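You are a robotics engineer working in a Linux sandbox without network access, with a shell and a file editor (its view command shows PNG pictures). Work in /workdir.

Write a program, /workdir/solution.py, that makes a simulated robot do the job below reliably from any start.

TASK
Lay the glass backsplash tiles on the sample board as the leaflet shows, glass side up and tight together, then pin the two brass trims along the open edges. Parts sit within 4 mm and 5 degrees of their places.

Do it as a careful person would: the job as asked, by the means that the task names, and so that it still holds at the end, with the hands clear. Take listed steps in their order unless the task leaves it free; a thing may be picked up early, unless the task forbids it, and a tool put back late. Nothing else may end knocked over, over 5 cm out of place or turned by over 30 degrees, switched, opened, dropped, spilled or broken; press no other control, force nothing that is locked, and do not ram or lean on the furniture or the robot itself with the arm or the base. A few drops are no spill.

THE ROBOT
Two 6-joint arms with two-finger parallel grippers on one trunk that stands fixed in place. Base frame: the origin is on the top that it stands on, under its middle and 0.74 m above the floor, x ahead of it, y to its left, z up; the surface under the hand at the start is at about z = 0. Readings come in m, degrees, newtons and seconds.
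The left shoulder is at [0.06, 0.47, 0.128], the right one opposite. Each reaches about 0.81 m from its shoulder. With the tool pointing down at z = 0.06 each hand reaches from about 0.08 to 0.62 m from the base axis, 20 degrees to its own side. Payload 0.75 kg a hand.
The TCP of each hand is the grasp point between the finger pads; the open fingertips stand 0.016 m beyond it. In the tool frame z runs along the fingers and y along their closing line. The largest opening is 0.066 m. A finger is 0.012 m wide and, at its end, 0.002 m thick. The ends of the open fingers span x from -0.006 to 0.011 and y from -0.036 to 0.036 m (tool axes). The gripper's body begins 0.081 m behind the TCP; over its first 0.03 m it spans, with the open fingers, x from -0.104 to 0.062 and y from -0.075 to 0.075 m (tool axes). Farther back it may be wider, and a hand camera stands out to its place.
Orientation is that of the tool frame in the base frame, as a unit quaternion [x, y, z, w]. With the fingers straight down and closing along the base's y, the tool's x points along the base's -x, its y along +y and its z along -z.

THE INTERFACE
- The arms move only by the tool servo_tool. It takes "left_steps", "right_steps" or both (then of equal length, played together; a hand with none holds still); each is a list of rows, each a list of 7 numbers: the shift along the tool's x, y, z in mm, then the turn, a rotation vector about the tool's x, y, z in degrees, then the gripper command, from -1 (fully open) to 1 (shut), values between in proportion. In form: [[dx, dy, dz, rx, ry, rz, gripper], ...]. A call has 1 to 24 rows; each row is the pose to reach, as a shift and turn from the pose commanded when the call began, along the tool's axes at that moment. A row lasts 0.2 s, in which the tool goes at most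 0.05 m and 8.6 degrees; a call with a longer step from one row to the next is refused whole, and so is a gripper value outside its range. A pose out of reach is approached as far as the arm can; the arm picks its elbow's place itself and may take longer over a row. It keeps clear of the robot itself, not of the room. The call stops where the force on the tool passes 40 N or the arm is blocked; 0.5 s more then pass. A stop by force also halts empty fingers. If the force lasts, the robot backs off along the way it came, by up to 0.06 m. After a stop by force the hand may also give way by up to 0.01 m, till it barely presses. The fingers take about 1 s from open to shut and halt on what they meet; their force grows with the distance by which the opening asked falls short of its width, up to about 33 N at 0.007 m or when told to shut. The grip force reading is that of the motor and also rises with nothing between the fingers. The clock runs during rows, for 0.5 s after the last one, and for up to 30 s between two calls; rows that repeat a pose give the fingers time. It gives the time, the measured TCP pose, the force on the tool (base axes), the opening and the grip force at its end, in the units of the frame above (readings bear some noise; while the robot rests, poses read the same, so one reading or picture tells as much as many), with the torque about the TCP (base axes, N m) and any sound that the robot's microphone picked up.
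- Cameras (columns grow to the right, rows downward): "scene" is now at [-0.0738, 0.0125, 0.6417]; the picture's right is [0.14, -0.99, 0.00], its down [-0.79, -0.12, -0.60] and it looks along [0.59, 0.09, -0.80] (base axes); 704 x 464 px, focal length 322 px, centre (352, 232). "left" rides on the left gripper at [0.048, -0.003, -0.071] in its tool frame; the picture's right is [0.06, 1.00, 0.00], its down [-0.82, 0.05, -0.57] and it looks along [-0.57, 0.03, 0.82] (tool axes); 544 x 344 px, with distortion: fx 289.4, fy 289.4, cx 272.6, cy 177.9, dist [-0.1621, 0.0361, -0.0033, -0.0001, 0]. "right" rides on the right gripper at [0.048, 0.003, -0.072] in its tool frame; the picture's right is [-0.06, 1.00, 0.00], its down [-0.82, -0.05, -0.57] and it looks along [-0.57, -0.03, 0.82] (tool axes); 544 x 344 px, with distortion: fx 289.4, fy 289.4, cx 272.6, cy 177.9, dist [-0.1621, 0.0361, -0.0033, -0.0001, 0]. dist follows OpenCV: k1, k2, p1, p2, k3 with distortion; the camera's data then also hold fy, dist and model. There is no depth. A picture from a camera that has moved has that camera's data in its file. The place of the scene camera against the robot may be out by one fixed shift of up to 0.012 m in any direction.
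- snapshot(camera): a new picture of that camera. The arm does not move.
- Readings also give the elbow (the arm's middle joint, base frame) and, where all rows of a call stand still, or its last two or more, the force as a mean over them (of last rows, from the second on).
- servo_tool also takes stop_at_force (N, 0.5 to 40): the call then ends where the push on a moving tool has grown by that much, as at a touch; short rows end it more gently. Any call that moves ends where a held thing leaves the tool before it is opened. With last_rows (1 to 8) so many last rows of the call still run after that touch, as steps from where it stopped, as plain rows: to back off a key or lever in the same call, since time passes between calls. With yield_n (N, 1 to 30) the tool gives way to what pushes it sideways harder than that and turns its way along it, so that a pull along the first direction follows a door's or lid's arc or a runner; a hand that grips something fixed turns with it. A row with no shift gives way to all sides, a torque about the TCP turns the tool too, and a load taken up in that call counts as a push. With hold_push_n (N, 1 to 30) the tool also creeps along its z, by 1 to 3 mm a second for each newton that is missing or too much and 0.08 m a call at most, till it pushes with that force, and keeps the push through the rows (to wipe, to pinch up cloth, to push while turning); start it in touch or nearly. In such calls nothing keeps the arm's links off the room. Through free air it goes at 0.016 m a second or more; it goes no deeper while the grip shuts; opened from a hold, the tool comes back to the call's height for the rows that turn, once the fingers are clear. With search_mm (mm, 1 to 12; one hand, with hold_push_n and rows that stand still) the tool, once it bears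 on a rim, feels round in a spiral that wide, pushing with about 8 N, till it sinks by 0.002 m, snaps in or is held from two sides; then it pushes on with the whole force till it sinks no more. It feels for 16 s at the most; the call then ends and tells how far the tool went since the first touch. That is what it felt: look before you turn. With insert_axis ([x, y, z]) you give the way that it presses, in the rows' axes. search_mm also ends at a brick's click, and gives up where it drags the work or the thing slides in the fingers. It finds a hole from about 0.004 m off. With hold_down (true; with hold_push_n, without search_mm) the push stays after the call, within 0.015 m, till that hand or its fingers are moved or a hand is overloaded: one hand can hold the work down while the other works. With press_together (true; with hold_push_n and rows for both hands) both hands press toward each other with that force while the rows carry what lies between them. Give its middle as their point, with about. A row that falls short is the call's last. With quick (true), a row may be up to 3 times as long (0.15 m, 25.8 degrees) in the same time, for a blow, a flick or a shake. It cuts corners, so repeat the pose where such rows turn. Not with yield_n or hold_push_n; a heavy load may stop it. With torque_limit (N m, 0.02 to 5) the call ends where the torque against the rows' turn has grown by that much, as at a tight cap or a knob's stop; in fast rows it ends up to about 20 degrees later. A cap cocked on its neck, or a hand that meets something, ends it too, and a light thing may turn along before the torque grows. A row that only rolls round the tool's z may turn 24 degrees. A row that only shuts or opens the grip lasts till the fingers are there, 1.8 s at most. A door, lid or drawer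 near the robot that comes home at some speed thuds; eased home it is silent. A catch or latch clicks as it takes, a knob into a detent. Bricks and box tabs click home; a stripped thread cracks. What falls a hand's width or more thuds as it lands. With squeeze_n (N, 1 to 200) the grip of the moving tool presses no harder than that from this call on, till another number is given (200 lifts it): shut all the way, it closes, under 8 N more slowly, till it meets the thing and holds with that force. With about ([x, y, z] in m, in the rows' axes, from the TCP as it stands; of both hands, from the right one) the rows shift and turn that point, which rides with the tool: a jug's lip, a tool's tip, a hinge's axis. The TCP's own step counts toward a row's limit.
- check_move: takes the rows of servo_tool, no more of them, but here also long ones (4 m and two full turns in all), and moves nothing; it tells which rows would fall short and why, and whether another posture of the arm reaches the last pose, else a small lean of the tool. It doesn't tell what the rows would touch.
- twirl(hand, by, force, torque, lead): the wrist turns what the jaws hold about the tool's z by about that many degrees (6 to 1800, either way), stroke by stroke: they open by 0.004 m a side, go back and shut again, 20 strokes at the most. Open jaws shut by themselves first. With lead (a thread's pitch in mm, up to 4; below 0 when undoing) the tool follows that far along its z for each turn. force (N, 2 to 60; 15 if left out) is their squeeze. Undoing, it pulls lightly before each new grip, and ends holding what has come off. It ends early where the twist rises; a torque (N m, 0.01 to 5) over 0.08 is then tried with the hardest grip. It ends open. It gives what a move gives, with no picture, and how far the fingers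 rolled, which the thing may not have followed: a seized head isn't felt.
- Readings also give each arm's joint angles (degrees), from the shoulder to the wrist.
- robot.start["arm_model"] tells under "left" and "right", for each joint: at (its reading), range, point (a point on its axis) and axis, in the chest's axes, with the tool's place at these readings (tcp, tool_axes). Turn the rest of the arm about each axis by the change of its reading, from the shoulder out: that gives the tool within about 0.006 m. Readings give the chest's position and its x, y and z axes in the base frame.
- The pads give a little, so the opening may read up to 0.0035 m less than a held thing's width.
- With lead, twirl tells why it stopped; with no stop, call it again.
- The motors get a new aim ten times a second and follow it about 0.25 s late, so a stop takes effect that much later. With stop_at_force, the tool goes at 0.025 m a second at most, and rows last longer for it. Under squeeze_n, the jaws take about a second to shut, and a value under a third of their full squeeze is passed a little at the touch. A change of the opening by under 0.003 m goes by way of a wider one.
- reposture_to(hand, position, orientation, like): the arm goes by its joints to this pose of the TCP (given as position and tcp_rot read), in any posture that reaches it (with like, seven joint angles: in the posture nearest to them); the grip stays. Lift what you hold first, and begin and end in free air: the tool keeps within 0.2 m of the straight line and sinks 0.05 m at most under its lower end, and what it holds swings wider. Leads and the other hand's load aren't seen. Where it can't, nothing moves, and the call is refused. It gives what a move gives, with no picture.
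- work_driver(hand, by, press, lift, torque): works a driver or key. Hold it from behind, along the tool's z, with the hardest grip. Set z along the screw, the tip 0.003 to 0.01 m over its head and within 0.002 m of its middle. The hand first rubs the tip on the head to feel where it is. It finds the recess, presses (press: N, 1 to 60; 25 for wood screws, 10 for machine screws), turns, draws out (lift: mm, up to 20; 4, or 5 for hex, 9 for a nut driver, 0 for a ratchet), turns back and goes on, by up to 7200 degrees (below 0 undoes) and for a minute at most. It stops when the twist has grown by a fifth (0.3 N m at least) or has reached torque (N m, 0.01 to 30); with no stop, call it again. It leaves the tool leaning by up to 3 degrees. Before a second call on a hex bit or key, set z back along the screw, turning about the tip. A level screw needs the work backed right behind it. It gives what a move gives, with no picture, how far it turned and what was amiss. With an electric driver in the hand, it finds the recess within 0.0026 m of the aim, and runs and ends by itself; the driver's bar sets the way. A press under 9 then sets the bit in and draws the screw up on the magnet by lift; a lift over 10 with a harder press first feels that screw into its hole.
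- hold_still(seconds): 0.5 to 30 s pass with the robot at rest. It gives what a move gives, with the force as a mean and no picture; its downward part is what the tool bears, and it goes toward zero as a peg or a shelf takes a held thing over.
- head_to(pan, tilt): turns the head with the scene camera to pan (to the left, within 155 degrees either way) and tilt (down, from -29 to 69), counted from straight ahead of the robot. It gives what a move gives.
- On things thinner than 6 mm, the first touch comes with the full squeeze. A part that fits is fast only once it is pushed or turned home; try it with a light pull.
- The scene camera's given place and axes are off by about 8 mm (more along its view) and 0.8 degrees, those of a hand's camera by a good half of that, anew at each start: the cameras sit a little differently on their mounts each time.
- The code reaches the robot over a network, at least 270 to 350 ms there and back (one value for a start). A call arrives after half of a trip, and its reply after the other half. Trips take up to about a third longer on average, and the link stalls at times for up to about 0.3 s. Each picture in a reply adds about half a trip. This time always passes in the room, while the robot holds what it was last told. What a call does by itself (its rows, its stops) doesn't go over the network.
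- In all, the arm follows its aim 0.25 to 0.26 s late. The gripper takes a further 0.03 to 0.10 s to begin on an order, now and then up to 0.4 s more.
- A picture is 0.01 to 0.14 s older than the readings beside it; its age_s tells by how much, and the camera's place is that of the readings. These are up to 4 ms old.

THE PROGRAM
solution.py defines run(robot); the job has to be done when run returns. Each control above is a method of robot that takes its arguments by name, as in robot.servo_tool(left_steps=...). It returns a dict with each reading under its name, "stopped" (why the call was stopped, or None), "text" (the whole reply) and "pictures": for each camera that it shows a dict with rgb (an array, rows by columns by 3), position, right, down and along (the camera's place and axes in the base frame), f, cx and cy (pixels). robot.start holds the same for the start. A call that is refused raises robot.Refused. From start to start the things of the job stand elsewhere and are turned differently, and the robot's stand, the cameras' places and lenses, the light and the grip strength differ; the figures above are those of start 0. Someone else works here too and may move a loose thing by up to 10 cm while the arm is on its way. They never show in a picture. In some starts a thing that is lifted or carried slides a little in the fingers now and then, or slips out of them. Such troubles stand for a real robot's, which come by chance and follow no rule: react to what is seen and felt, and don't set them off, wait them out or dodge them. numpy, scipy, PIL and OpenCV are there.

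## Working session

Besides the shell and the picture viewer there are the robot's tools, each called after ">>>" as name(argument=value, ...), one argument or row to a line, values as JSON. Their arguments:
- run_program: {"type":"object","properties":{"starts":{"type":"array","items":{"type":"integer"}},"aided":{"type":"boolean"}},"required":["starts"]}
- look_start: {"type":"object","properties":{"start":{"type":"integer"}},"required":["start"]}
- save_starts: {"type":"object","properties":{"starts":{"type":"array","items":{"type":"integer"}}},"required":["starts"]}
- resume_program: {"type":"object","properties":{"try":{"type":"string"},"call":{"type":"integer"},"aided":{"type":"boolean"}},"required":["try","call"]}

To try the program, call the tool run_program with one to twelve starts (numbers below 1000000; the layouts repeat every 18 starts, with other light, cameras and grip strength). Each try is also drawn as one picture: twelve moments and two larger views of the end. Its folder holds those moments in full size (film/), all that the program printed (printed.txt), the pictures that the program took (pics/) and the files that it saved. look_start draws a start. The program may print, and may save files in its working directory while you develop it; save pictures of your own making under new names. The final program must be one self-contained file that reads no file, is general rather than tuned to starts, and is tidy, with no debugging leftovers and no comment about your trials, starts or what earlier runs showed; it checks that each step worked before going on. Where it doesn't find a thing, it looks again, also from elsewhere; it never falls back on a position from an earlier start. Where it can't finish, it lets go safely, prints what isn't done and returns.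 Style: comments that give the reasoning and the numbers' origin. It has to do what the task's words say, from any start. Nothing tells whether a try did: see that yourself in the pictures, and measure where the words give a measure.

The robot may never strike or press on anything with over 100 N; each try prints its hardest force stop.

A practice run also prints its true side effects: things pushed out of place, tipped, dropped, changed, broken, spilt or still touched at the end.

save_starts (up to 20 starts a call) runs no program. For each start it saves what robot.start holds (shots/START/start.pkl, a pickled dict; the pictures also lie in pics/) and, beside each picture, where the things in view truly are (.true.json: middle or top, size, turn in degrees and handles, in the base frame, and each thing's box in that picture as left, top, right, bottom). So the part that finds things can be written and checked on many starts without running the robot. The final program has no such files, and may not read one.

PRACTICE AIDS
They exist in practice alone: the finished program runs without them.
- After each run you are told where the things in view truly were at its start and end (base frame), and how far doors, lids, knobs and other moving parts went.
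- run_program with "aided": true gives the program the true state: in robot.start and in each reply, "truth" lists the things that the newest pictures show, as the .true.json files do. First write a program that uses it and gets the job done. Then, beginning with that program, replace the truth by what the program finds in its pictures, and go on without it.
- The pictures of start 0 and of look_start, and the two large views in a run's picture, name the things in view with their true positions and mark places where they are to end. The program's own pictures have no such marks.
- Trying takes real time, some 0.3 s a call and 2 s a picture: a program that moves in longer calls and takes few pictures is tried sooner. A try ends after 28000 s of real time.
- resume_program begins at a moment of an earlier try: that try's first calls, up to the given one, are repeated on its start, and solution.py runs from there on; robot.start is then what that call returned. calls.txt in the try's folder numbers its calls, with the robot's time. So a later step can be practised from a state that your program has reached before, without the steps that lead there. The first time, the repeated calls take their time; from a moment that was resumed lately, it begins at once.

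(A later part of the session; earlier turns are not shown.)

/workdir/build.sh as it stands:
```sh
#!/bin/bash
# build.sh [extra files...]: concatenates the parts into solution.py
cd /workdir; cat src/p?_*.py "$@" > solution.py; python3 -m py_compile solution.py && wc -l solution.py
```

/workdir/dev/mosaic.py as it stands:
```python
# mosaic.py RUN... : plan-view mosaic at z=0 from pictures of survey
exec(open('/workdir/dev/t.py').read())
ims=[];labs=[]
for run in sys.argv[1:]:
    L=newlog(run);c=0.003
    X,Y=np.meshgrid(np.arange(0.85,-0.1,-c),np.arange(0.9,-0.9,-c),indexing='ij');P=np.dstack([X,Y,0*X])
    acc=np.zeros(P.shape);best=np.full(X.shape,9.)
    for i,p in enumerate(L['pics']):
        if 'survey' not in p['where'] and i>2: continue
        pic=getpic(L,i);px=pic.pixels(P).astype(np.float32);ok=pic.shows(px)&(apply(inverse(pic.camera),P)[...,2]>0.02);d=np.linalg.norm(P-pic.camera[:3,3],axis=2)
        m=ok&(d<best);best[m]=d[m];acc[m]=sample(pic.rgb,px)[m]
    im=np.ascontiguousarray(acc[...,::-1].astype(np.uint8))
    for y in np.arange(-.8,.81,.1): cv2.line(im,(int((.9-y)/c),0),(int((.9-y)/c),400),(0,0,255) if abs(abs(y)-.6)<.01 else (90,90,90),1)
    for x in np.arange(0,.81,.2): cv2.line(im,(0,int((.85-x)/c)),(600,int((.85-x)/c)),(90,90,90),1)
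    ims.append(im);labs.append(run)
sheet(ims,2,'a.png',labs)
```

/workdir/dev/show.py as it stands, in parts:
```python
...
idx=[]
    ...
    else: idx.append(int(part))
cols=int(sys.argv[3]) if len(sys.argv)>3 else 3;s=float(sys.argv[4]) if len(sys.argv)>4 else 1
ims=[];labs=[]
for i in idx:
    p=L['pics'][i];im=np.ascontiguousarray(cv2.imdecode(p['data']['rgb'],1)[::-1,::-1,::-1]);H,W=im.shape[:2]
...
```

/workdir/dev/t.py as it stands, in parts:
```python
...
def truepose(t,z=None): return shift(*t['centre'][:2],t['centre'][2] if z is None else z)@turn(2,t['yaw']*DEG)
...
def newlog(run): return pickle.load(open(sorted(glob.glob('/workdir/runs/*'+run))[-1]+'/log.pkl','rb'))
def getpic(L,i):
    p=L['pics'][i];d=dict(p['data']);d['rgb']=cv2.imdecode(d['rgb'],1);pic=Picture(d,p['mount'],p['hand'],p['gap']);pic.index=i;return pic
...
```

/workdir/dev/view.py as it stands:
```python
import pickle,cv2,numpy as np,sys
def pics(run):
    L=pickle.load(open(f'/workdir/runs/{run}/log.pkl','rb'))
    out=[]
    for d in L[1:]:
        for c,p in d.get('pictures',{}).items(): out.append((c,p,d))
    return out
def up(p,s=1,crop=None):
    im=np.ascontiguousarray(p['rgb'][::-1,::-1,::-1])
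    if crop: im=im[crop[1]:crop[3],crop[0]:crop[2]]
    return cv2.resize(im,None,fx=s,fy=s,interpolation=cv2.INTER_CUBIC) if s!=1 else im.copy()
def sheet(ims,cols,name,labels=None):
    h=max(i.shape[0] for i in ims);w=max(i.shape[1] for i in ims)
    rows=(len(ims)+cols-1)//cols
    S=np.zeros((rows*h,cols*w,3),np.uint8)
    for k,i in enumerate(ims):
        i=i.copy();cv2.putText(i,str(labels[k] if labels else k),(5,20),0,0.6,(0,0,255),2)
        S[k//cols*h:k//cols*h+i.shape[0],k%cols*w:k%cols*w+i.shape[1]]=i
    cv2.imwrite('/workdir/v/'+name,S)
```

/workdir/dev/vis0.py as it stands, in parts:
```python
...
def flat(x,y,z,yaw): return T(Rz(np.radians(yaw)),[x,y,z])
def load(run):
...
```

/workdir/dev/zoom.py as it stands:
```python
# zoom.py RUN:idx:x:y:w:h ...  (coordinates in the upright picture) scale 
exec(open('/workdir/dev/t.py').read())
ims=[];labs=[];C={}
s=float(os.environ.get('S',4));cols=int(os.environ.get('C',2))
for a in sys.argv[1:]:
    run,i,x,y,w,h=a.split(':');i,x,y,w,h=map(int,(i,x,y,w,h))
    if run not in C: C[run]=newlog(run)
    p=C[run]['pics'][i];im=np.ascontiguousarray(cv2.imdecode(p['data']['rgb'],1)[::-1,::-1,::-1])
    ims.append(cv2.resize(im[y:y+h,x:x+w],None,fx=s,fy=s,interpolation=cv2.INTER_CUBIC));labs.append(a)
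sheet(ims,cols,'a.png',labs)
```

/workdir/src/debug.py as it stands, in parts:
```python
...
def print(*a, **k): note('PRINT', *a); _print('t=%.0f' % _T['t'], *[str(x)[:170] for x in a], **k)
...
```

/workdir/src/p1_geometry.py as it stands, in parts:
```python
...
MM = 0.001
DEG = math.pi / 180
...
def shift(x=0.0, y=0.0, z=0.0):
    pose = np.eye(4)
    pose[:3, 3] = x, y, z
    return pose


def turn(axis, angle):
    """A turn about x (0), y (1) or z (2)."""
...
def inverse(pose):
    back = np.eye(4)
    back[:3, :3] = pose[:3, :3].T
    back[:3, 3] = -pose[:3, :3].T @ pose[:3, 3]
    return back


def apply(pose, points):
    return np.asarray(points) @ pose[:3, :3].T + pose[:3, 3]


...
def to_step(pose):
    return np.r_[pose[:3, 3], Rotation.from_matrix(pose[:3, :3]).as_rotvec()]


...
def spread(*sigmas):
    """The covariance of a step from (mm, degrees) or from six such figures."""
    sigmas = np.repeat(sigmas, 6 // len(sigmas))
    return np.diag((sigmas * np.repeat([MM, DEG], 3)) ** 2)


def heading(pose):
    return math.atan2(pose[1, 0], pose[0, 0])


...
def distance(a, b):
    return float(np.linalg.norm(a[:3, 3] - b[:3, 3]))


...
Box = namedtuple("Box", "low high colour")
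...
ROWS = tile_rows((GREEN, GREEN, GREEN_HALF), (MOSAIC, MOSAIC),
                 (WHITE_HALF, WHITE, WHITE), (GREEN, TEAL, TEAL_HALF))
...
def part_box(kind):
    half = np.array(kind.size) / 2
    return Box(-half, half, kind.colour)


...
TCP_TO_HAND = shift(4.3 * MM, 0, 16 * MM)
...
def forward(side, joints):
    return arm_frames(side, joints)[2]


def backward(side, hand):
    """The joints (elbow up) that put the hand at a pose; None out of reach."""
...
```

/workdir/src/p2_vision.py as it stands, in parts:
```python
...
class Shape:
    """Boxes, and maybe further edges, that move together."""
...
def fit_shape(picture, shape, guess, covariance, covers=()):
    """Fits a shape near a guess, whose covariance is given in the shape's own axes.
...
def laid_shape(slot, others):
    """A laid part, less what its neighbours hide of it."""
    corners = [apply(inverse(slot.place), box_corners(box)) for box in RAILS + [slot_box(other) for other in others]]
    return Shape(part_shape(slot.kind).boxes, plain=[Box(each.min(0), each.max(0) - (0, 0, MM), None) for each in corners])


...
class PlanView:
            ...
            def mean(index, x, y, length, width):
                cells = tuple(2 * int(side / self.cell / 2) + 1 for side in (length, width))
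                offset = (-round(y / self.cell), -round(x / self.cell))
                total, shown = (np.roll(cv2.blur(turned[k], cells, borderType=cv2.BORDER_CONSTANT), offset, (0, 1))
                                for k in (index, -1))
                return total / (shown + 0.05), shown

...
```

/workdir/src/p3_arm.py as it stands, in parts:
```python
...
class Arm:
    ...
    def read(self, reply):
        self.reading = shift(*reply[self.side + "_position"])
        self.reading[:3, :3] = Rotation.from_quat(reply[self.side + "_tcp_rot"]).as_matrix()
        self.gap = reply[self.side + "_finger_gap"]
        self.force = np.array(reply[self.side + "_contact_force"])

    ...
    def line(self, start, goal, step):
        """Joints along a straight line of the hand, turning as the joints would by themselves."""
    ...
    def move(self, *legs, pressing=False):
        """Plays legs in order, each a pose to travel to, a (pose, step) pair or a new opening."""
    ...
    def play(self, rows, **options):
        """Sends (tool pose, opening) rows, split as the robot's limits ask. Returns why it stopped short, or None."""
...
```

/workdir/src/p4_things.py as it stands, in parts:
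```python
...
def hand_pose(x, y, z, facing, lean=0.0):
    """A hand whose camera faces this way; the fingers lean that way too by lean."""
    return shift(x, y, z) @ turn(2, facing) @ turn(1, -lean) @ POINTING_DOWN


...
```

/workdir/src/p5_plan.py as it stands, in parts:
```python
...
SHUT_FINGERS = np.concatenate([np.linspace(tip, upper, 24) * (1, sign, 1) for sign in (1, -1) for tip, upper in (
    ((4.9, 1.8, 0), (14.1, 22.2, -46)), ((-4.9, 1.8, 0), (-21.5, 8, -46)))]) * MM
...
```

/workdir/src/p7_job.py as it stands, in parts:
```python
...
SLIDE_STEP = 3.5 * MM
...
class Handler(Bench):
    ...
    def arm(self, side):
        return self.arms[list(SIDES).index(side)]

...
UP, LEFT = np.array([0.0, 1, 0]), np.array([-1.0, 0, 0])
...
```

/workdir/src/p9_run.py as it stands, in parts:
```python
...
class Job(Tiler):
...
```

View /workdir/v/a.png

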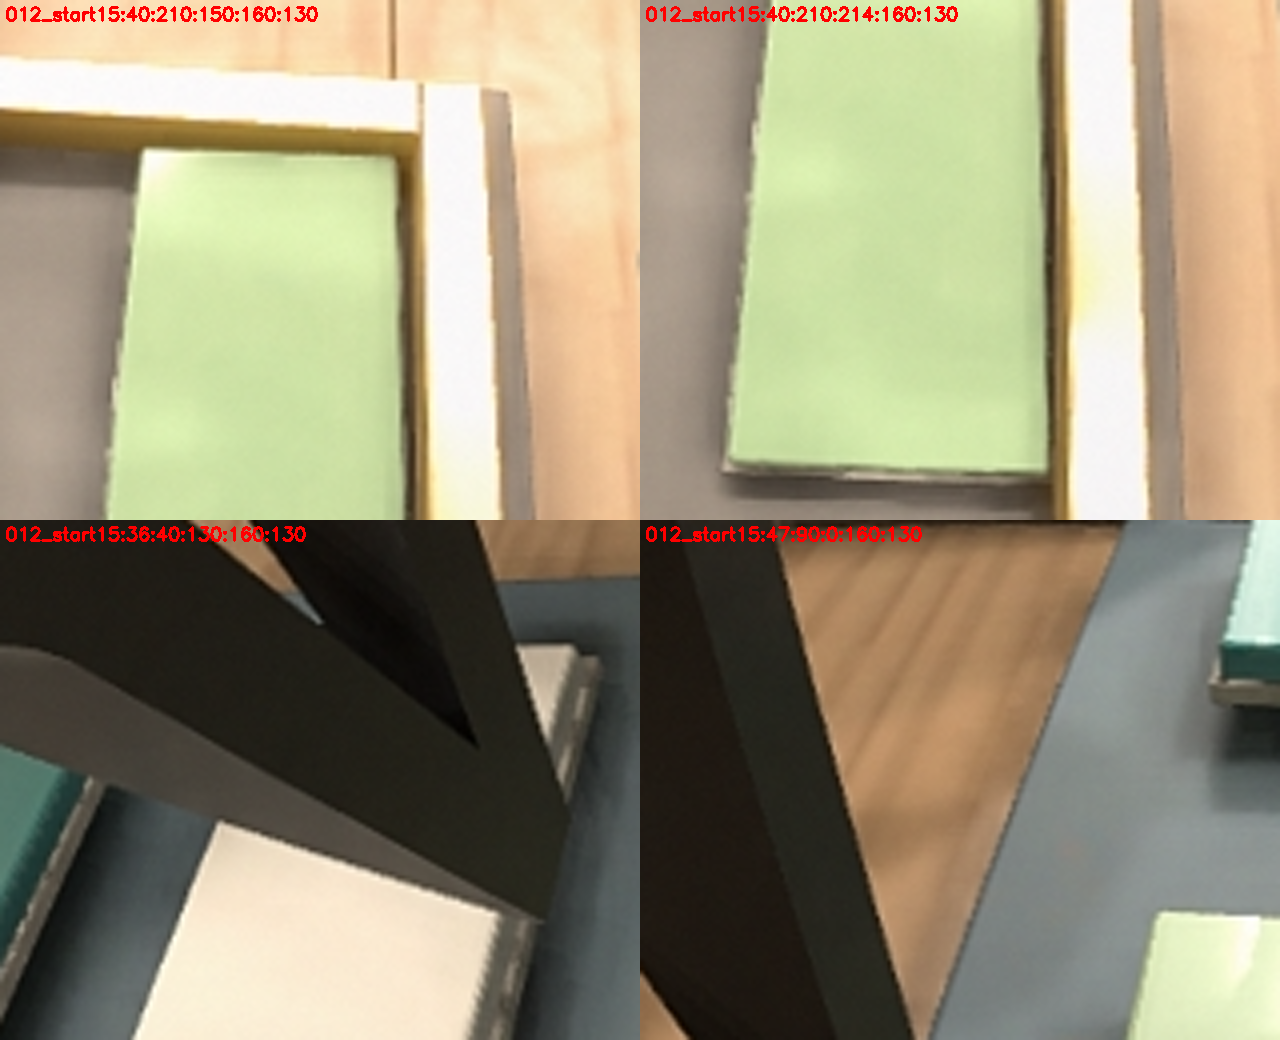

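```bash
cd /workdir && export OMP_NUM_THREADS=1 && cat > dev/pushes.py <<'E'
exec(open('/workdir/dev/t.py').read())
SL=sum(ROWS,[])
def tiles_on_board(T):
    b=[t for t in T if t['name']=='sample board']
    if not b: return None
    B=truepose(b[0],0.02);out=[]
    for t in T:
        if 'tile' in t['name'] and 'board' not in t['name'] or 'strip' in t['name']:
            P=inverse(B)@truepose(t)
            if abs(P[0,3])<.155 and abs(P[1,3])<.125: out.append((t['name'],P))
    return out
def err(T,s):
    o=tiles_on_board(T)
    if not o: return None
    n,P=min(o,key=lambda x:distance(x[1],s.place));e=(P[:3,3]-s.place[:3,3])*1e3
    return '%5.1f %5.1f %4.1f yaw %4.1f'%(*e,(heading(P)/DEG+45)%90-45)
for run in sys.argv[1:]:
    L=newlog(run);C=L['calls'];print(run)
    for k,c in enumerate(C):
        if c['where'].endswith('push>move>play') and k+1<len(C) and C[k+1]['where'].endswith('push>move>play') and not (k+2<len(C) and C[k+2]['where'].endswith('push>move>play')):
            side='left' if 'left_steps' in c['args'] else 'right'
            p0=[p for p in L['pics'] if p['n']<=c['n']][-1];p1=[p for p in L['pics'] if p['n']>c['n']]
            if not p1: continue
            p1=p1[0]
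            def hand(r):
                R=shift(*r[side+'_position']);R[:3,:3]=Rotation.from_quat(r[side+'_tcp_rot']).as_matrix()
                return inverse(p1['board'])@forward(side,backward(side,R@TCP_TO_HAND)+p0['offsets'])
            h0,h1=hand(C[k-1]['reply']),hand(c['reply']);s=SL[p1['laid']-1];d=h1[:3,3]-h0[:3,3];ax=int(abs(d[1])>abs(d[0]))
            edge=s.place[:3,3]+(np.array([s.kind.size[0]/2,0,0]) if ax==0 else np.array([0,-s.kind.size[1]/2,0]))
            pts=apply(h1,SHUT_FINGERS);lo=pts[pts[:,2]<pts[:,2].min()+.007];dirn=LEFT if ax==0 else UP
            print(c['n'],side[0],'LU'[ax],p1['laid'],'past %5.1f side %4.1f z0 %4.1f z1 %4.1f'%(((lo-edge)@dirn).max()*1e3,(h1[1-ax,3]-edge[1-ax])*1e3,apply(h0,SHUT_FINGERS)[:,2].min()*1e3,pts[:,2].min()*1e3),'face %4.0f'%(math.atan2(-h1[1,0],-h1[0,0])/DEG),'F',np.round(p1['board'][:3,:3].T@c['reply'][side+'_contact_force']),'|',err(p0['truth'],s),'->',err(p1['truth'],s))
E
python3 dev/pushes.py 012_start15 012_start0 012_start6
```

```text
012_start15
98 l U 1 past   1.6 side  1.0 z0  1.9 z1  4.1 face -180 F [-5. -4.  1.] |   0.0 -19.5  0.0 yaw  0.0 ->   0.0  -1.5  0.0 yaw  2.0
111 l U 1 past  -3.2 side  0.6 z0  5.0 z1  5.4 face -180 F [5. 1. 5.] |   0.0  -1.5  0.0 yaw  2.0 ->   0.0  -1.5  0.0 yaw  2.0
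122 l U 1 past  -2.0 side  1.3 z0  4.0 z1  4.5 face -180 F [4. 1. 2.] |   0.0  -1.5  0.0 yaw  2.0 ->   0.0  -1.5  0.0 yaw  2.0
012_start0
130 l U 1 past   1.5 side  0.2 z0  3.7 z1  2.1 face   -0 F [-7. -8. -0.] |   0.1 -16.2  0.0 yaw  0.0 ->   1.2  -0.1  0.0 yaw  0.0
165 l U 2 past   2.5 side  2.3 z0  1.1 z1  2.8 face   -0 F [ 0. -1.  0.] |  -0.0 -16.2  0.0 yaw  0.0 ->   1.1  -0.1  0.0 yaw  0.0
173 l U 2 past   1.6 side  2.7 z0  2.5 z1  2.5 face   -0 F [-4. -4. -0.] |   1.1  -0.1  0.0 yaw  0.0 ->   1.1  -0.1  0.0 yaw  0.0
193 l U 3 past   1.9 side  0.5 z0  1.8 z1  1.7 face   -0 F [8. 4. 3.] |  -0.7 -16.4  0.0 yaw  0.0 ->   2.2  -1.7  0.0 yaw -4.0
203 l L 3 past  -0.1 side -1.9 z0  2.4 z1  0.7 face   -0 F [11.  5. -0.] |   2.2  -1.7  0.0 yaw -4.0 ->  -0.2  -3.3  0.0 yaw -1.0
214 l U 3 past   0.7 side  0.5 z0  3.5 z1  4.7 face   -0 F [-3. -2.  1.] |  -0.2  -3.3  0.0 yaw -1.0 ->   0.2  -1.3  0.0 yaw -1.0
221 l L 3 past  -0.8 side -3.3 z0 -0.3 z1  3.7 face   -0 F [12.  5. -1.] |   0.2  -1.3  0.0 yaw -1.0 ->  -0.4  -4.3  0.0 yaw -1.0
235 l U 3 past   1.3 side  1.7 z0  3.1 z1  3.3 face   90 F [-0. -0.  0.] |  -0.4  -4.3  0.0 yaw -1.0 ->   0.2  -1.3  0.0 yaw -1.0
242 l L 3 past  -0.8 side -4.8 z0  0.2 z1  4.8 face   -0 F [ 3. -2. -3.] |   0.2  -1.3  0.0 yaw -1.0 ->   0.6  -4.4  0.0 yaw -2.0
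254 l U 3 past   0.9 side  1.7 z0  1.1 z1  1.1 face   -0 F [ 0. -2. -1.] |   0.6  -4.4  0.0 yaw -2.0 ->   0.4  -0.3  0.0 yaw -2.0
266 l U 3 past   1.2 side  1.1 z0  2.2 z1  1.3 face    0 F [7. 3. 2.] |   0.4  -0.3  0.0 yaw -2.0 ->   0.4  -0.3  0.0 yaw -2.0
275 l L 3 past  -1.8 side -4.6 z0  0.5 z1  4.4 face   -1 F [-0. -4. -1.] |   0.4  -0.3  0.0 yaw -2.0 ->   0.8  -3.5  0.0 yaw -3.0
287 l U 3 past   1.0 side  0.6 z0  1.1 z1  1.6 face   -0 F [ 2. -0.  0.] |   0.8  -3.5  0.0 yaw -3.0 ->   1.4  -0.5  0.0 yaw -3.0
294 l L 3 past  -0.8 side -3.8 z0  2.7 z1  7.8 face   -0 F [ 2. -2. -0.] |   1.4  -0.5  0.0 yaw -3.0 ->   1.0  -2.5  0.0 yaw -3.0
308 l U 3 past   1.1 side  0.5 z0  1.1 z1  1.4 face   -0 F [ 1. -1.  0.] |   1.0  -2.5  0.0 yaw -3.0 ->   1.4  -0.5  0.0 yaw -3.0
315 l L 3 past  -0.4 side -3.3 z0  1.7 z1  3.0 face   -0 F [ 4. -0. -1.] |   1.4  -0.5  0.0 yaw -3.0 ->   1.2  -1.5  0.0 yaw -3.0
322 l L 3 past  -1.2 side -1.6 z0  2.3 z1  1.5 face   -0 F [11.  6. -2.] |   1.2  -1.5  0.0 yaw -3.0 ->   1.0  -2.5  0.0 yaw -3.0
329 l L 3 past  -1.8 side -2.7 z0  2.2 z1  3.5 face   -0 F [ 4. -1. -2.] |   1.0  -2.5  0.0 yaw -3.0 ->   1.6  -4.6  0.0 yaw -3.0
343 l U 3 past   1.1 side  2.3 z0  0.9 z1  2.0 face   -0 F [-0. -1.  0.] |   1.6  -4.6  0.0 yaw -3.0 ->   1.2  -1.5  0.0 yaw -4.0
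355 l U 3 past   1.0 side  1.4 z0  1.4 z1  0.7 face   -0 F [ 1. -1. -0.] |   1.2  -1.5  0.0 yaw -4.0 ->   1.4  -0.5  0.0 yaw -3.0
362 l L 3 past  -1.5 side -1.8 z0  2.5 z1  1.3 face   -0 F [ 9.  3. -1.] |   1.4  -0.5  0.0 yaw -3.0 ->   1.0  -2.5  0.0 yaw -4.0
374 l U 3 past   0.4 side  3.5 z0  1.1 z1  1.1 face    0 F [11.  5.  5.] |   1.0  -2.5  0.0 yaw -4.0 ->   1.2  -1.5  0.0 yaw -4.0
383 l L 3 past  -1.6 side -2.5 z0  2.3 z1  4.6 face   -0 F [ 8.  2. -1.] |   1.2  -1.5  0.0 yaw -4.0 ->   2.0  -2.7  0.0 yaw -3.0
012_start6
102 l U 1 past   1.0 side  0.6 z0  2.6 z1  4.4 face    0 F [ 1. -3.  2.] |  -0.3 -12.1  0.0 yaw  0.0 ->  -0.5  -1.0  0.0 yaw  0.0
109 l U 1 past   1.0 side  0.1 z0  1.6 z1  2.5 face   -0 F [ 4. -5.  1.] |  -0.5  -1.0  0.0 yaw  0.0 ->  -0.6  -0.0  0.0 yaw  0.0
128 l U 2 past   1.5 side  0.4 z0  1.4 z1  3.8 face   -0 F [ 4. -4.  1.] |  -0.9 -10.7  0.0 yaw  0.0 ->  -1.1   0.4  0.0 yaw  0.0
154 l U 3 past   0.8 side -0.3 z0  0.4 z1  3.4 face   -0 F [ 8. -7.  3.] |  -1.5 -10.9  0.0 yaw -0.0 ->  -0.5  -0.7  0.0 yaw -2.0
161 l U 3 past   0.1 side  0.5 z0  1.1 z1  1.0 face   -0 F [ 3. -3. -1.] |  -0.5  -0.7  0.0 yaw -2.0 ->  -0.5  -0.7  0.0 yaw -2.0
168 l U 3 past   0.2 side  0.6 z0  0.7 z1  1.0 face   -0 F [ 6. -6.  2.] |  -0.5  -0.7  0.0 yaw -2.0 ->  -0.6   0.3  0.0 yaw -1.0
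175 l L 3 past  -0.5 side  0.5 z0  0.2 z1  5.4 face    0 F [ 6. -1. -1.] |  -0.6   0.3  0.0 yaw -1.0 ->  -0.6   0.3  0.0 yaw -0.0
182 l L 3 past  -0.1 side  2.1 z0  1.0 z1  5.1 face    0 F [ 7. -2. -1.] |  -0.6   0.3  0.0 yaw -0.0 ->  -1.6   0.2  0.0 yaw -0.0
237 l U 4 past   1.3 side -0.0 z0  1.5 z1  3.8 face   -0 F [ 3. -6. -1.] |  -0.8 -12.5  0.0 yaw  0.0 ->  -0.1   0.6  0.0 yaw  0.0
309 l U 5 past   1.4 side -0.7 z0  1.3 z1  1.4 face   -0 F [-2.  1. -1.] |  -0.4  -9.4  0.0 yaw  0.0 ->  -0.4  -0.3  0.0 yaw  0.0
316 l L 5 past  -1.7 side  1.3 z0  1.4 z1  4.6 face    0 F [14. -8.  1.] |  -0.4  -0.3  0.0 yaw  0.0 ->  -0.5   0.7  0.0 yaw  0.0
363 l U 6 past   1.5 side  0.8 z0  1.2 z1  3.8 face    0 F [ 3. -4.  1.] |  -0.5 -13.1  0.0 yaw -0.0 ->   0.0   1.0  0.0 yaw -0.0
389 l U 7 past   1.7 side -0.0 z0  1.1 z1  4.0 face    0 F [-3.  2. -1.] |  -0.3 -11.2  0.0 yaw  0.0 ->  -0.5   0.8  0.0 yaw  0.0
422 l U 8 past   1.7 side -1.8 z0  0.9 z1  3.7 face    0 F [ 6. -7.  2.] |  -0.9  -9.8  0.0 yaw  0.0 ->  -0.9   0.2  0.0 yaw -1.0
429 l L 8 past  -1.8 side  3.0 z0  2.5 z1  2.1 face   90 F [13. -7. -0.] |  -0.9   0.2  0.0 yaw -1.0 ->  -1.0   1.2  0.0 yaw  0.0
450 r U 9 past   1.6 side  1.1 z0  1.8 z1  1.9 face  180 F [ -2. -13.  -1.] |  -0.1 -13.7  0.0 yaw  0.0 ->   0.4   1.4  0.0 yaw  0.0
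470 l U 10 past   1.6 side -0.4 z0  0.1 z1  4.7 face    0 F [ 2. -4.  1.] |  -0.9 -10.3  0.0 yaw  0.0 ->   0.1  -0.2  0.0 yaw -1.0
477 l U 10 past   1.8 side -1.6 z0  1.3 z1  1.3 face   -0 F [  7. -10.   1.] |   0.1  -0.2  0.0 yaw -1.0 ->  -1.1   1.7  0.0 yaw  0.0
500 r U 11 past   0.8 side  1.5 z0 -0.1 z1 -2.0 face   90 F [-1. -3. -0.] |  -1.4 -10.6  0.0 yaw  0.0 ->  -0.7   1.6  0.0 yaw  0.0
507 r L 11 past   2.2 side -1.1 z0  0.4 z1  0.5 face   90 F [5. 4. 1.] |  -0.7   1.6  0.0 yaw  0.0 ->  -0.7   1.6  0.0 yaw  0.0
```

```bash
cd /workdir
cat > dev/x_stiff.py <<'E'

def run(robot):
    import pickle
    out=[]
    job=Job(robot);arm=job.arms[1];rng=np.random.default_rng(1)
    arm.opening=0.0
    for x,y,face in ((0.3,-0.66,0),(0.42,-0.72,60)):
        top=hand_pose(x,y,0.09,face*DEG)
        arm.move(hand_pose(*arm.hand[:2,3],0.15,0),hand_pose(x,y,0.15,face*DEG),top)
        for k in range(3): arm.move(shift(z=0.01*(k%2))@top)
        # down till touch
        z=0.03;arm.move(hand_pose(x,y,z,face*DEG))
        while z>-0.04:
            z-=0.006;arm.move((hand_pose(x,y,z,face*DEG),SLIDE_STEP),pressing=True)
            if arm.force[2]>14: break
        base=hand_pose(x,y,z,face*DEG)
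        for k in range(22):
            d=rng.normal(0,1,6)*np.array([.009,.009,.0015,0,0,4*DEG])
            goal=shift(*d[:3])@base@turn(2,d[5])
            rows=[(goal@inverse(TCP_TO_HAND),0.0)]*5
            st=arm.play(rows)
            r=robot.hold_still(seconds=0.5);arm.read(r)
            out.append(dict(cmd=arm.command.copy(),read=arm.reading.copy(),F=r['right_contact_force'],T=r['right_wrist_torque'],st=st,q=r['right_joint angles']))
            if st: break
        arm.move(top,pressing=True);arm.move(top)
    pickle.dump(out,open('stiff.pkl','wb'))
E
./build.sh dev/x_stiff.py
```

```text
1664 solution.py
```

>>> run_program(
  starts=[10,15],
)

```text
start 10: the program ran to its end; ended at 145 s after 84 calls; force stops 1, the hardest at 40 N; side effects: none; picture: runs/013_start10/film.png
truly, at the start (base frame, m): sample board middle [0.409, 0.051, 0.017], turned -86.0 degrees; green tile middle [0.453, 0.49, 0.026], turned -88.0 degrees; green half tile middle [0.459, 0.37, 0.026], turned -88.0 degrees; blue mosaic strip middle [0.35, -0.203, 0.026], turned -90.0 degrees; blue mosaic strip middle [0.405, -0.203, 0.026], turned -90.0 degrees; white half tile middle [0.379, 0.367, 0.026], turned -88.0 degrees; white tile middle [0.47, -0.2, 0.026], turned -90.0 degrees; green tile middle [0.285, -0.2, 0.026], turned -90.0 degrees; teal half tile middle [0.538, 0.374, 0.026], turned -88.0 degrees; short brass trim middle [0.302, -0.393, 0.012], turned -5.0 degrees; long brass trim middle [0.195, -0.13, 0.012], turned 74.0 degrees; trim board middle [0.37, -0.255, 0.015], turned -90.0 degrees; leaflet middle [0.672, 0.045, 0.133], turned -89.0 degrees; tile board middle [0.425, 0.444, 0.011], turned -88.0 degrees
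truly, at the end (base frame, m): sample board middle [0.409, 0.051, 0.017], turned -86.0 degrees; green tile middle [0.453, 0.49, 0.026], turned -88.0 degrees; green half tile middle [0.459, 0.37, 0.026], turned -88.0 degrees; blue mosaic strip middle [0.35, -0.203, 0.026], turned -90.0 degrees; blue mosaic strip middle [0.405, -0.203, 0.026], turned -90.0 degrees; white half tile middle [0.379, 0.367, 0.026], turned -88.0 degrees; white tile middle [0.47, -0.2, 0.026], turned -90.0 degrees; green tile middle [0.285, -0.2, 0.026], turned -90.0 degrees; teal half tile middle [0.538, 0.374, 0.026], turned -88.0 degrees; short brass trim middle [0.302, -0.393, 0.012], turned -5.0 degrees; round vase middle [0.65, -0.56, 0.095], turned 110.0 degrees; leaflet middle [0.672, 0.045, 0.133], turned -89.0 degrees; leaflet middle [0.449, -1.1, 0.133], turned -90.0 degrees; tile board middle [0.425, 0.444, 0.011], turned -88.0 degrees; trim board middle [0.37, -0.255, 0.015], turned -90.0 degrees

start 15: the program ran to its end; ended at 148 s after 84 calls; force stops 1, the hardest at 40 N; side effects: none; picture: runs/013_start15/film.png
truly, at the start (base frame, m): sample board middle [0.371, 0.106, 0.017], turned 90.0 degrees; green tile middle [0.573, 0.51, 0.026], turned -90.0 degrees; green tile middle [0.493, 0.51, 0.026], turned -90.0 degrees; green half tile middle [0.493, 0.39, 0.026], turned -90.0 degrees; blue mosaic strip middle [0.373, -0.188, 0.026], turned -94.0 degrees; blue mosaic strip middle [0.428, -0.192, 0.026], turned -94.0 degrees; white half tile middle [0.413, 0.391, 0.026], turned -90.0 degrees; white tile middle [0.493, -0.194, 0.026], turned -94.0 degrees; white tile middle [0.413, 0.511, 0.026], turned -90.0 degrees; green tile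 middle [0.309, -0.18, 0.026], turned -94.0 degrees; teal tile middle [0.333, 0.511, 0.026], turned -90.0 degrees; teal half tile middle [0.573, 0.39, 0.026], turned -90.0 degrees; short brass trim middle [0.386, -0.291, 0.028], turned -4.0 degrees; long brass trim middle [0.408, -0.414, 0.014], turned -160.0 degrees; trim board middle [0.389, -0.242, 0.015], turned -94.0 degrees; leaflet middle [0.67, 0.11, 0.133], turned -90.0 degrees
truly, at the end (base frame, m): sample board middle [0.371, 0.106, 0.017], turned 90.0 degrees; green tile middle [0.573, 0.51, 0.026], turned -90.0 degrees; green tile middle [0.493, 0.51, 0.026], turned -90.0 degrees; green half tile middle [0.493, 0.39, 0.026], turned -90.0 degrees; blue mosaic strip middle [0.373, -0.188, 0.026], turned -94.0 degrees; blue mosaic strip middle [0.428, -0.192, 0.026], turned -94.0 degrees; white half tile middle [0.413, 0.391, 0.026], turned -90.0 degrees; white tile middle [0.493, -0.194, 0.026], turned -94.0 degrees; white tile middle [0.413, 0.511, 0.026], turned -90.0 degrees; green tile middle [0.309, -0.18, 0.026], turned -94.0 degrees; teal tile middle [0.333, 0.511, 0.026], turned -90.0 degrees; teal half tile middle [0.573, 0.39, 0.026], turned -90.0 degrees; long brass trim middle [0.408, -0.414, 0.014], turned -160.0 degrees; round vase middle [0.65, -0.51, 0.095], turned 110.0 degrees; leaflet middle [0.449, -1.05, 0.133], turned -90.0 degrees; tile board middle [0.463, 0.466, 0.011], turned -90.0 degrees
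```

```bash
cd /workdir && export OMP_NUM_THREADS=1 && cat > dev/stiff.py <<'E'
exec(open('/workdir/dev/t.py').read())
def jac(side,q):
    T=lambda q: forward(side,q)@inverse(TCP_TO_HAND)
    T0=T(q);J=[]
    for e in np.eye(6):
        T1=T(q+1e-6*e);J.append(np.r_[T1[:3,3]-T0[:3,3],Rotation.from_matrix(T1[:3,:3]@T0[:3,:3].T).as_rotvec()]/1e-6)
    return np.array(J).T
import matplotlib;matplotlib.use('Agg');import matplotlib.pyplot as plt
fig,ax=plt.subplots(2,3,figsize=(13,8))
for run in sys.argv[1:]:
    D=pickle.load(open(f'/workdir/runs/{run}/stiff.pkl','rb'));E=[];TT=[]
    for d in D:
        if d['st']: continue
        q=backward('right',d['read']@TCP_TO_HAND);qc=backward('right',d['cmd']@TCP_TO_HAND)
        E.append(qc-q);TT.append(-jac('right',q).T@np.r_[d['F'],d['T']])
    E=np.array(E);TT=np.array(TT);print(run,len(E),[np.round(np.polyfit(E[:,j],TT[:,j],1)[0],1) for j in range(6)],[np.round(1/np.polyfit(TT[:,j],E[:,j],1)[0],1) for j in range(6)])
    for j in range(6): ax.flat[j].plot(E[:,j]/DEG,TT[:,j],'.')
plt.savefig('/workdir/v/a.png',dpi=80)
E
python3 dev/stiff.py 013_start10 013_start15
```

```text
Traceback (most recent call last):
  File "/workdir/dev/stiff.py", line 8, in <module>
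    import matplotlib;matplotlib.use('Agg');import matplotlib.pyplot as plt
    ^^^^^^^^^^^^^^^^^
ModuleNotFoundError: No module named 'matplotlib'
```

```bash
cd /workdir && export OMP_NUM_THREADS=1 && cat > dev/plot.py <<'E'
import cv2,numpy as np
COL=[(200,0,0),(0,0,220),(0,150,0),(150,0,150),(0,150,150),(0,0,0)]
def plot(series,title='',W=420,H=300,line=False):
    im=np.full((H,W,3),255,np.uint8);A=np.concatenate([np.c_[x,y] for x,y in series]);lo,hi=A.min(0),A.max(0);pad=(hi-lo)*.06+1e-9;lo,hi=lo-pad,hi+pad
    P=lambda x,y:(int(40+(x-lo[0])/(hi[0]-lo[0])*(W-45)),int(H-20-(y-lo[1])/(hi[1]-lo[1])*(H-40)))
    for k in (0,1):
        st=10**np.floor(np.log10((hi[k]-lo[k])/3));st*=next(m for m in (5,2,1) if (hi[k]-lo[k])/(st*m)>=3)
        for v in np.arange(np.ceil(lo[k]/st),hi[k]/st)*st:
            a,b=(P(v,lo[1]),P(v,hi[1])) if k==0 else (P(lo[0],v),P(hi[0],v));cv2.line(im,a,b,(225,225,225) if abs(v)>1e-9 else (160,160,160),1)
            cv2.putText(im,'%g'%round(v,6),(a[0]-10,H-5) if k==0 else (2,a[1]+4),0,.35,(0,0,0),1)
    for (x,y),c in zip(series,COL*9):
        pts=[P(a,b) for a,b in zip(x,y)]
        for p in pts: cv2.circle(im,p,2,c,-1)
        if line: cv2.polylines(im,[np.array(pts,np.int32)],False,c,1)
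    cv2.putText(im,title,(45,14),0,.45,(0,0,0),1);return im
def grid(ims,cols,name='/workdir/v/a.png'):
    ims=ims+[ims[0]*0+255]*(-len(ims)%cols);cv2.imwrite(name,np.vstack([np.hstack(ims[i:i+cols]) for i in range(0,len(ims),cols)]))
E
python3 - <<'E'
s=open('/workdir/dev/stiff.py').read()
s=s.replace("import matplotlib;matplotlib.use('Agg');import matplotlib.pyplot as plt\nfig,ax=plt.subplots(2,3,figsize=(13,8))","from plot import *\nS=[[] for j in range(6)]").replace("ax.flat[j].plot(E[:,j]/DEG,TT[:,j],'.')","S[j].append((E[:,j]/DEG,TT[:,j]))").replace("plt.savefig('/workdir/v/a.png',dpi=80)","grid([plot(S[j],'J%d'%j) for j in range(6)],3)")
open('/workdir/dev/stiff.py','w').write(s)
E
python3 dev/stiff.py 013_start10 013_start15
```

```text
013_start10 27 [np.float64(140.0), np.float64(-30.8), np.float64(373.6), np.float64(76.4), np.float64(211.5), np.float64(6.5)] [np.float64(145.3), np.float64(-1147.5), np.float64(402.0), np.float64(86.1), np.float64(272.6), np.float64(10.7)]
013_start15 27 [np.float64(141.1), np.float64(-19.1), np.float64(348.4), np.float64(73.5), np.float64(205.9), np.float64(3.1)] [np.float64(148.4), np.float64(-1977.0), np.float64(372.2), np.float64(83.2), np.float64(298.6), np.float64(12.8)]
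```

View /workdir/v/a.png

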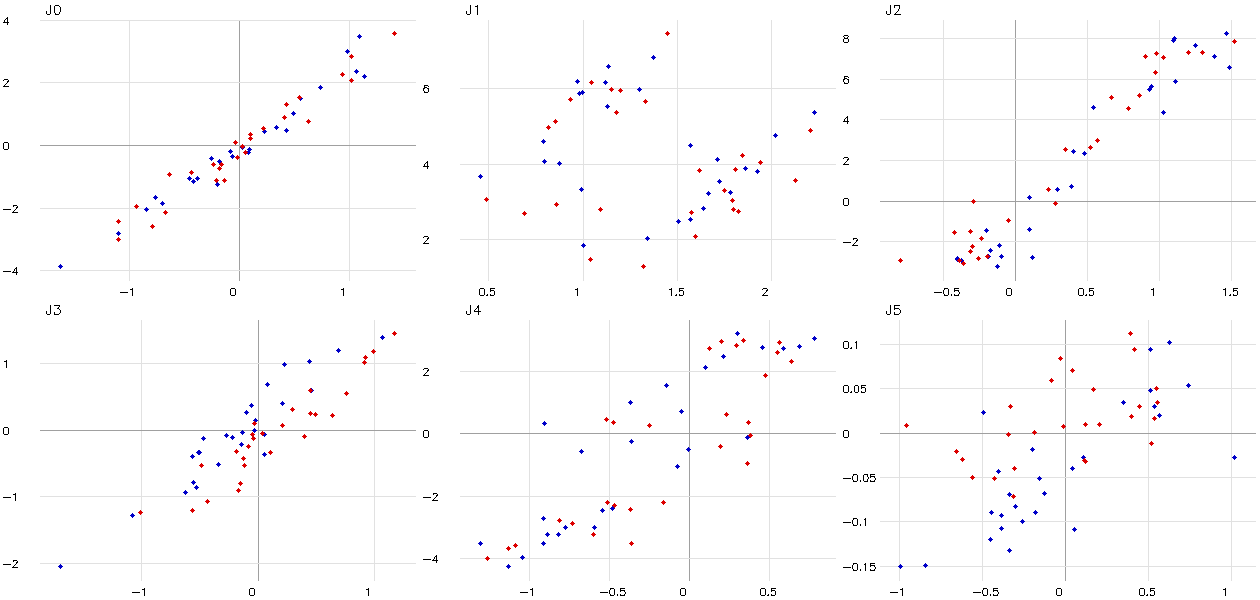

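```bash
cd /workdir; grep -h "no longer\|in hand FAILED" runs/012_start{3,6,10}/notes.txt | cut -c1-120; for s in 3 6 10 0; do echo $s; grep -h "FAILED" runs/012_start$s/notes.txt | awk '{printf "%s ",$3}'; echo; done; grep -c . runs/012_start{3,6,10}/notes.txt; grep -h "no longer" runs/012_start3/notes.txt | wc -l;  grep -h "no longer" runs/012_start6/notes.txt | wc -l
```

```text
214 t=562 p69 PRINT Trouble: the white half tile is no longer at [0.3 0.3 0. ]
223 t=584 p73 PRINT Trouble: the white half tile is no longer at [0.3 0.3 0. ]
232 t=603 p77 PRINT Trouble: the white half tile is no longer at [0.3 0.3 0. ]
241 t=624 p81 PRINT Trouble: the white half tile is no longer at [0.3 0.3 0. ]
250 t=646 p85 PRINT Trouble: the white half tile is no longer at [0.3 0.3 0. ]
250 t=646 p85 PRINT Not done, because the white half tile is no longer at [0.3 0.3 0. ]: white half tile, white tile, wh
190 t=474 p65 PRINT Trouble: the blue mosaic strip is no longer at [ 0.4 -0.2  0. ]
245 t=622 p81 PRINT Trouble: the blue mosaic strip is no longer at [ 0.4 -0.2  0. ]
260 t=672 p87 PRINT Trouble: the blue mosaic strip is no longer at [ 0.4 -0.2  0. ]
280 t=729 p95 follow in hand FAILED
323 t=833 p106 PRINT Trouble: the white half tile is no longer at [0.3 0.4 0. ]
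332 t=853 p110 PRINT Trouble: the white half tile is no longer at [0.3 0.4 0. ]
341 t=873 p114 PRINT Trouble: the white half tile is no longer at [0.3 0.4 0. ]
370 t=936 p123 PRINT Trouble: the white tile is no longer at [0.3 0.5 0. ]
201 t=517 p68 PRINT Trouble: the blue mosaic strip is no longer at [ 0.3 -0.2  0. ]
210 t=540 p72 PRINT Trouble: the blue mosaic strip is no longer at [ 0.4 -0.2  0. ]
219 t=570 p76 PRINT Trouble: the blue mosaic strip is no longer at [ 0.4 -0.2  0. ]
227 t=597 p80 PRINT Trouble: the blue mosaic strip is no longer at [ 0.4 -0.2  0. ]
240 t=636 p86 PRINT Trouble: the blue mosaic strip is no longer at [ 0.4 -0.2  0. ]
240 t=636 p86 PRINT Not done, because the blue mosaic strip is no longer at [ 0.4 -0.2  0. ]: blue mosaic strip, blue mo
3
p44 p62 
6
p39 p52 p76 p95 p99 
10
p45 
0
p39 p69 p76 p81 p85 p92 p99 p110 p114 p120 
runs/012_start3/notes.txt:52
runs/012_start6/notes.txt:116
runs/012_start10/notes.txt:46
6
7
```

```bash
cd /workdir && export OMP_NUM_THREADS=1 && python3 - <<'E'
s=open('/workdir/dev/show.py').read()
s='''# show.py RUN i,j,k|a:b|RUN2/i [cols] [scale] [nodots]: pictures of a dev run with the last fits drawn
import sys,pickle,cv2,numpy as np,glob
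sys.path.insert(0,'/workdir/dev')
from view import sheet
def load(r): return pickle.load(open(sorted(glob.glob('/workdir/runs/*'+r))[-1]+'/log.pkl','rb'))
L=load(sys.argv[1]);idx=[]
for part in sys.argv[2].split(','):
    if '/' in part: r,part=part.split('/');L=load(r)
    if ':' in part: a,b=part.split(':');idx+=[(L,i) for i in range(int(a),min(int(b),len(L['pics'])))]
    else: idx.append((L,int(part)))
'''+s[s.index('cols=int'):].replace('for i in idx','for L,i in idx')
open('/workdir/dev/show.py','w').write(s)
E
python3 dev/show.py 012_start3 69,44,62,012_start6/65,81,106,123,39,95,012_start10/68,72,012_start0/69 3 0.8 && echo ok
```

```text
ok
```

View /workdir/v/a.png

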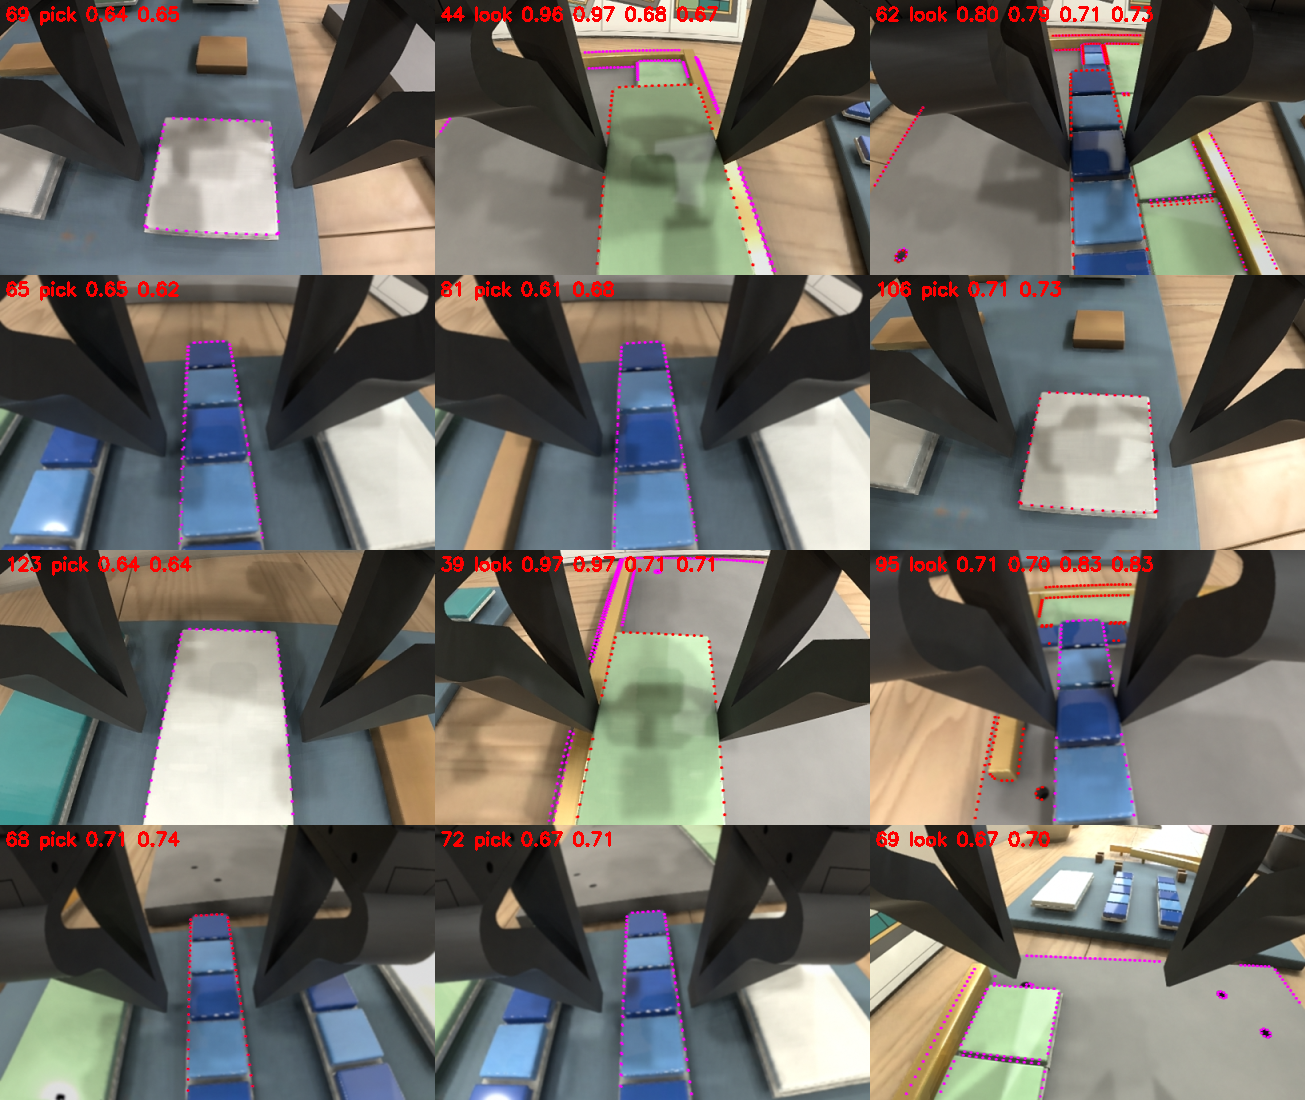

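```bash
cd /workdir && export OMP_NUM_THREADS=1 && cat > dev/tilegeo.py <<'E'
exec(open('/workdir/dev/t.py').read())
SL=sum(ROWS,[])
items={}
for run in ('012_start6','012_start3','012_start10','012_start0'):
    L=newlog(run);n=0
    for i,p in enumerate(L['pics']):
        if 'inspect>look' not in p['where'] or (run=='012_start0' and i>75): continue
        F=[f for f in L['fits'] if f['pic']==i]
        if F[0]['fit'][2]<.85: continue
        pic=getpic(L,i);B=F[0]['fit'][0];laid=SL[:p['laid']]
        for s in laid:
            if np.linalg.norm(apply(B,s.place[:3,3])-pic.camera[:3,3])<.27: items.setdefault(s.kind,[]).append((pic,B@s.place,s,[o for o in laid if o is not s]))
def shape(s,others,p):
    b=part_box(s.kind);sh=laid_shape(s,others)
    return Shape([Box(b.low+np.array([p[0],p[1],3])*MM,b.high-np.array([p[0],p[1],0])*MM,b.colour)],plain=sh.plain)
for kind,I in items.items():
    print(kind.name,len(I))
    for ins in ((1,1),(1.5,1.5),(2,2),(2,1.5),(1.5,1)):
        R=[]
        for pic,pose,s,o in I[:25]:
            a=fit_shape(pic,shape(s,o,ins),pose,spread(2,2,.1,.1,.1,1.5));b=fit_shape(pic,shape(s,o,ins),a.pose,spread(2,2,4,.1,.1,1))
            if a.seen>200: R.append((a.support,b.support,to_step(inverse(pose)@b.pose)[2]*1e3))
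        R=np.array(R)
        if len(R): print('  ',ins,len(R),'support %.2f %.2f z %.1f+-%.1f'%(R[:,0].mean(),R[:,1].mean(),np.median(R[:,2]),R[:,2].std()))
E
time python3 dev/tilegeo.py
```

```text
green tile 35
   (1, 1) 11 support 0.86 0.96 z -3.0+-2.3
   (1.5, 1.5) 12 support 0.95 0.95 z -1.2+-1.2
   (2, 2) 12 support 0.96 0.96 z 0.8+-1.0
   (2, 1.5) 12 support 0.94 0.95 z -0.5+-1.7
   (1.5, 1) 12 support 0.90 0.95 z -1.5+-2.3
green half tile 13
   (1, 1) 8 support 0.78 0.94 z -4.3+-1.6
   (1.5, 1.5) 9 support 0.96 0.97 z -1.1+-1.7
   (2, 2) 9 support 0.92 0.98 z 1.9+-1.7
   (2, 1.5) 9 support 0.91 0.96 z -2.1+-2.0
   (1.5, 1) 9 support 0.84 0.96 z -5.5+-2.8
blue mosaic strip 18
   (1, 1) 7 support 0.82 0.86 z -2.2+-1.6
   (1.5, 1.5) 7 support 0.92 0.92 z -1.0+-0.8
   (2, 2) 9 support 0.91 0.92 z 0.2+-1.2
   (2, 1.5) 7 support 0.90 0.89 z 0.2+-2.1
   (1.5, 1) 7 support 0.83 0.87 z -1.4+-2.2
white half tile 7
   (1, 1) 1 support 1.00 1.00 z -1.8+-0.0
   (1.5, 1.5) 1 support 1.00 1.00 z 1.8+-0.0
   (2, 2) 1 support 0.80 1.00 z 5.4+-0.0
   (2, 1.5) 1 support 1.00 1.00 z 1.8+-0.0
   (1.5, 1) 1 support 1.00 1.00 z -1.9+-0.0
white tile 11
   (1, 1) 6 support 0.87 0.95 z -2.3+-2.0
   (1.5, 1.5) 6 support 0.87 0.91 z -0.6+-0.9
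   (2, 2) 10 support 0.87 0.93 z 0.7+-2.4
   (2, 1.5) 6 support 0.90 0.95 z 0.9+-1.5
   (1.5, 1) 6 support 0.91 0.95 z -1.3+-1.7
teal tile 4
   (1, 1) 4 support 0.97 0.95 z -0.1+-0.8
   (1.5, 1.5) 4 support 0.96 0.92 z 0.2+-2.0
   (2, 2) 4 support 0.84 0.94 z 2.5+-1.1
   (2, 1.5) 4 support 0.94 0.87 z -1.8+-0.2
   (1.5, 1) 4 support 0.96 0.96 z -0.6+-1.8
teal half tile 2
   (1, 1) 2 support 0.87 0.89 z -1.9+-0.7
   (1.5, 1.5) 2 support 0.92 0.91 z 0.5+-0.9
   (2, 2) 2 support 0.78 0.79 z 1.4+-0.4
   (2, 1.5) 2 support 0.83 0.95 z 2.9+-0.6
   (1.5, 1) 2 support 0.94 0.95 z 0.5+-0.5
real	0m33.515s
user	0m32.901s
sys	0m0.517s
```

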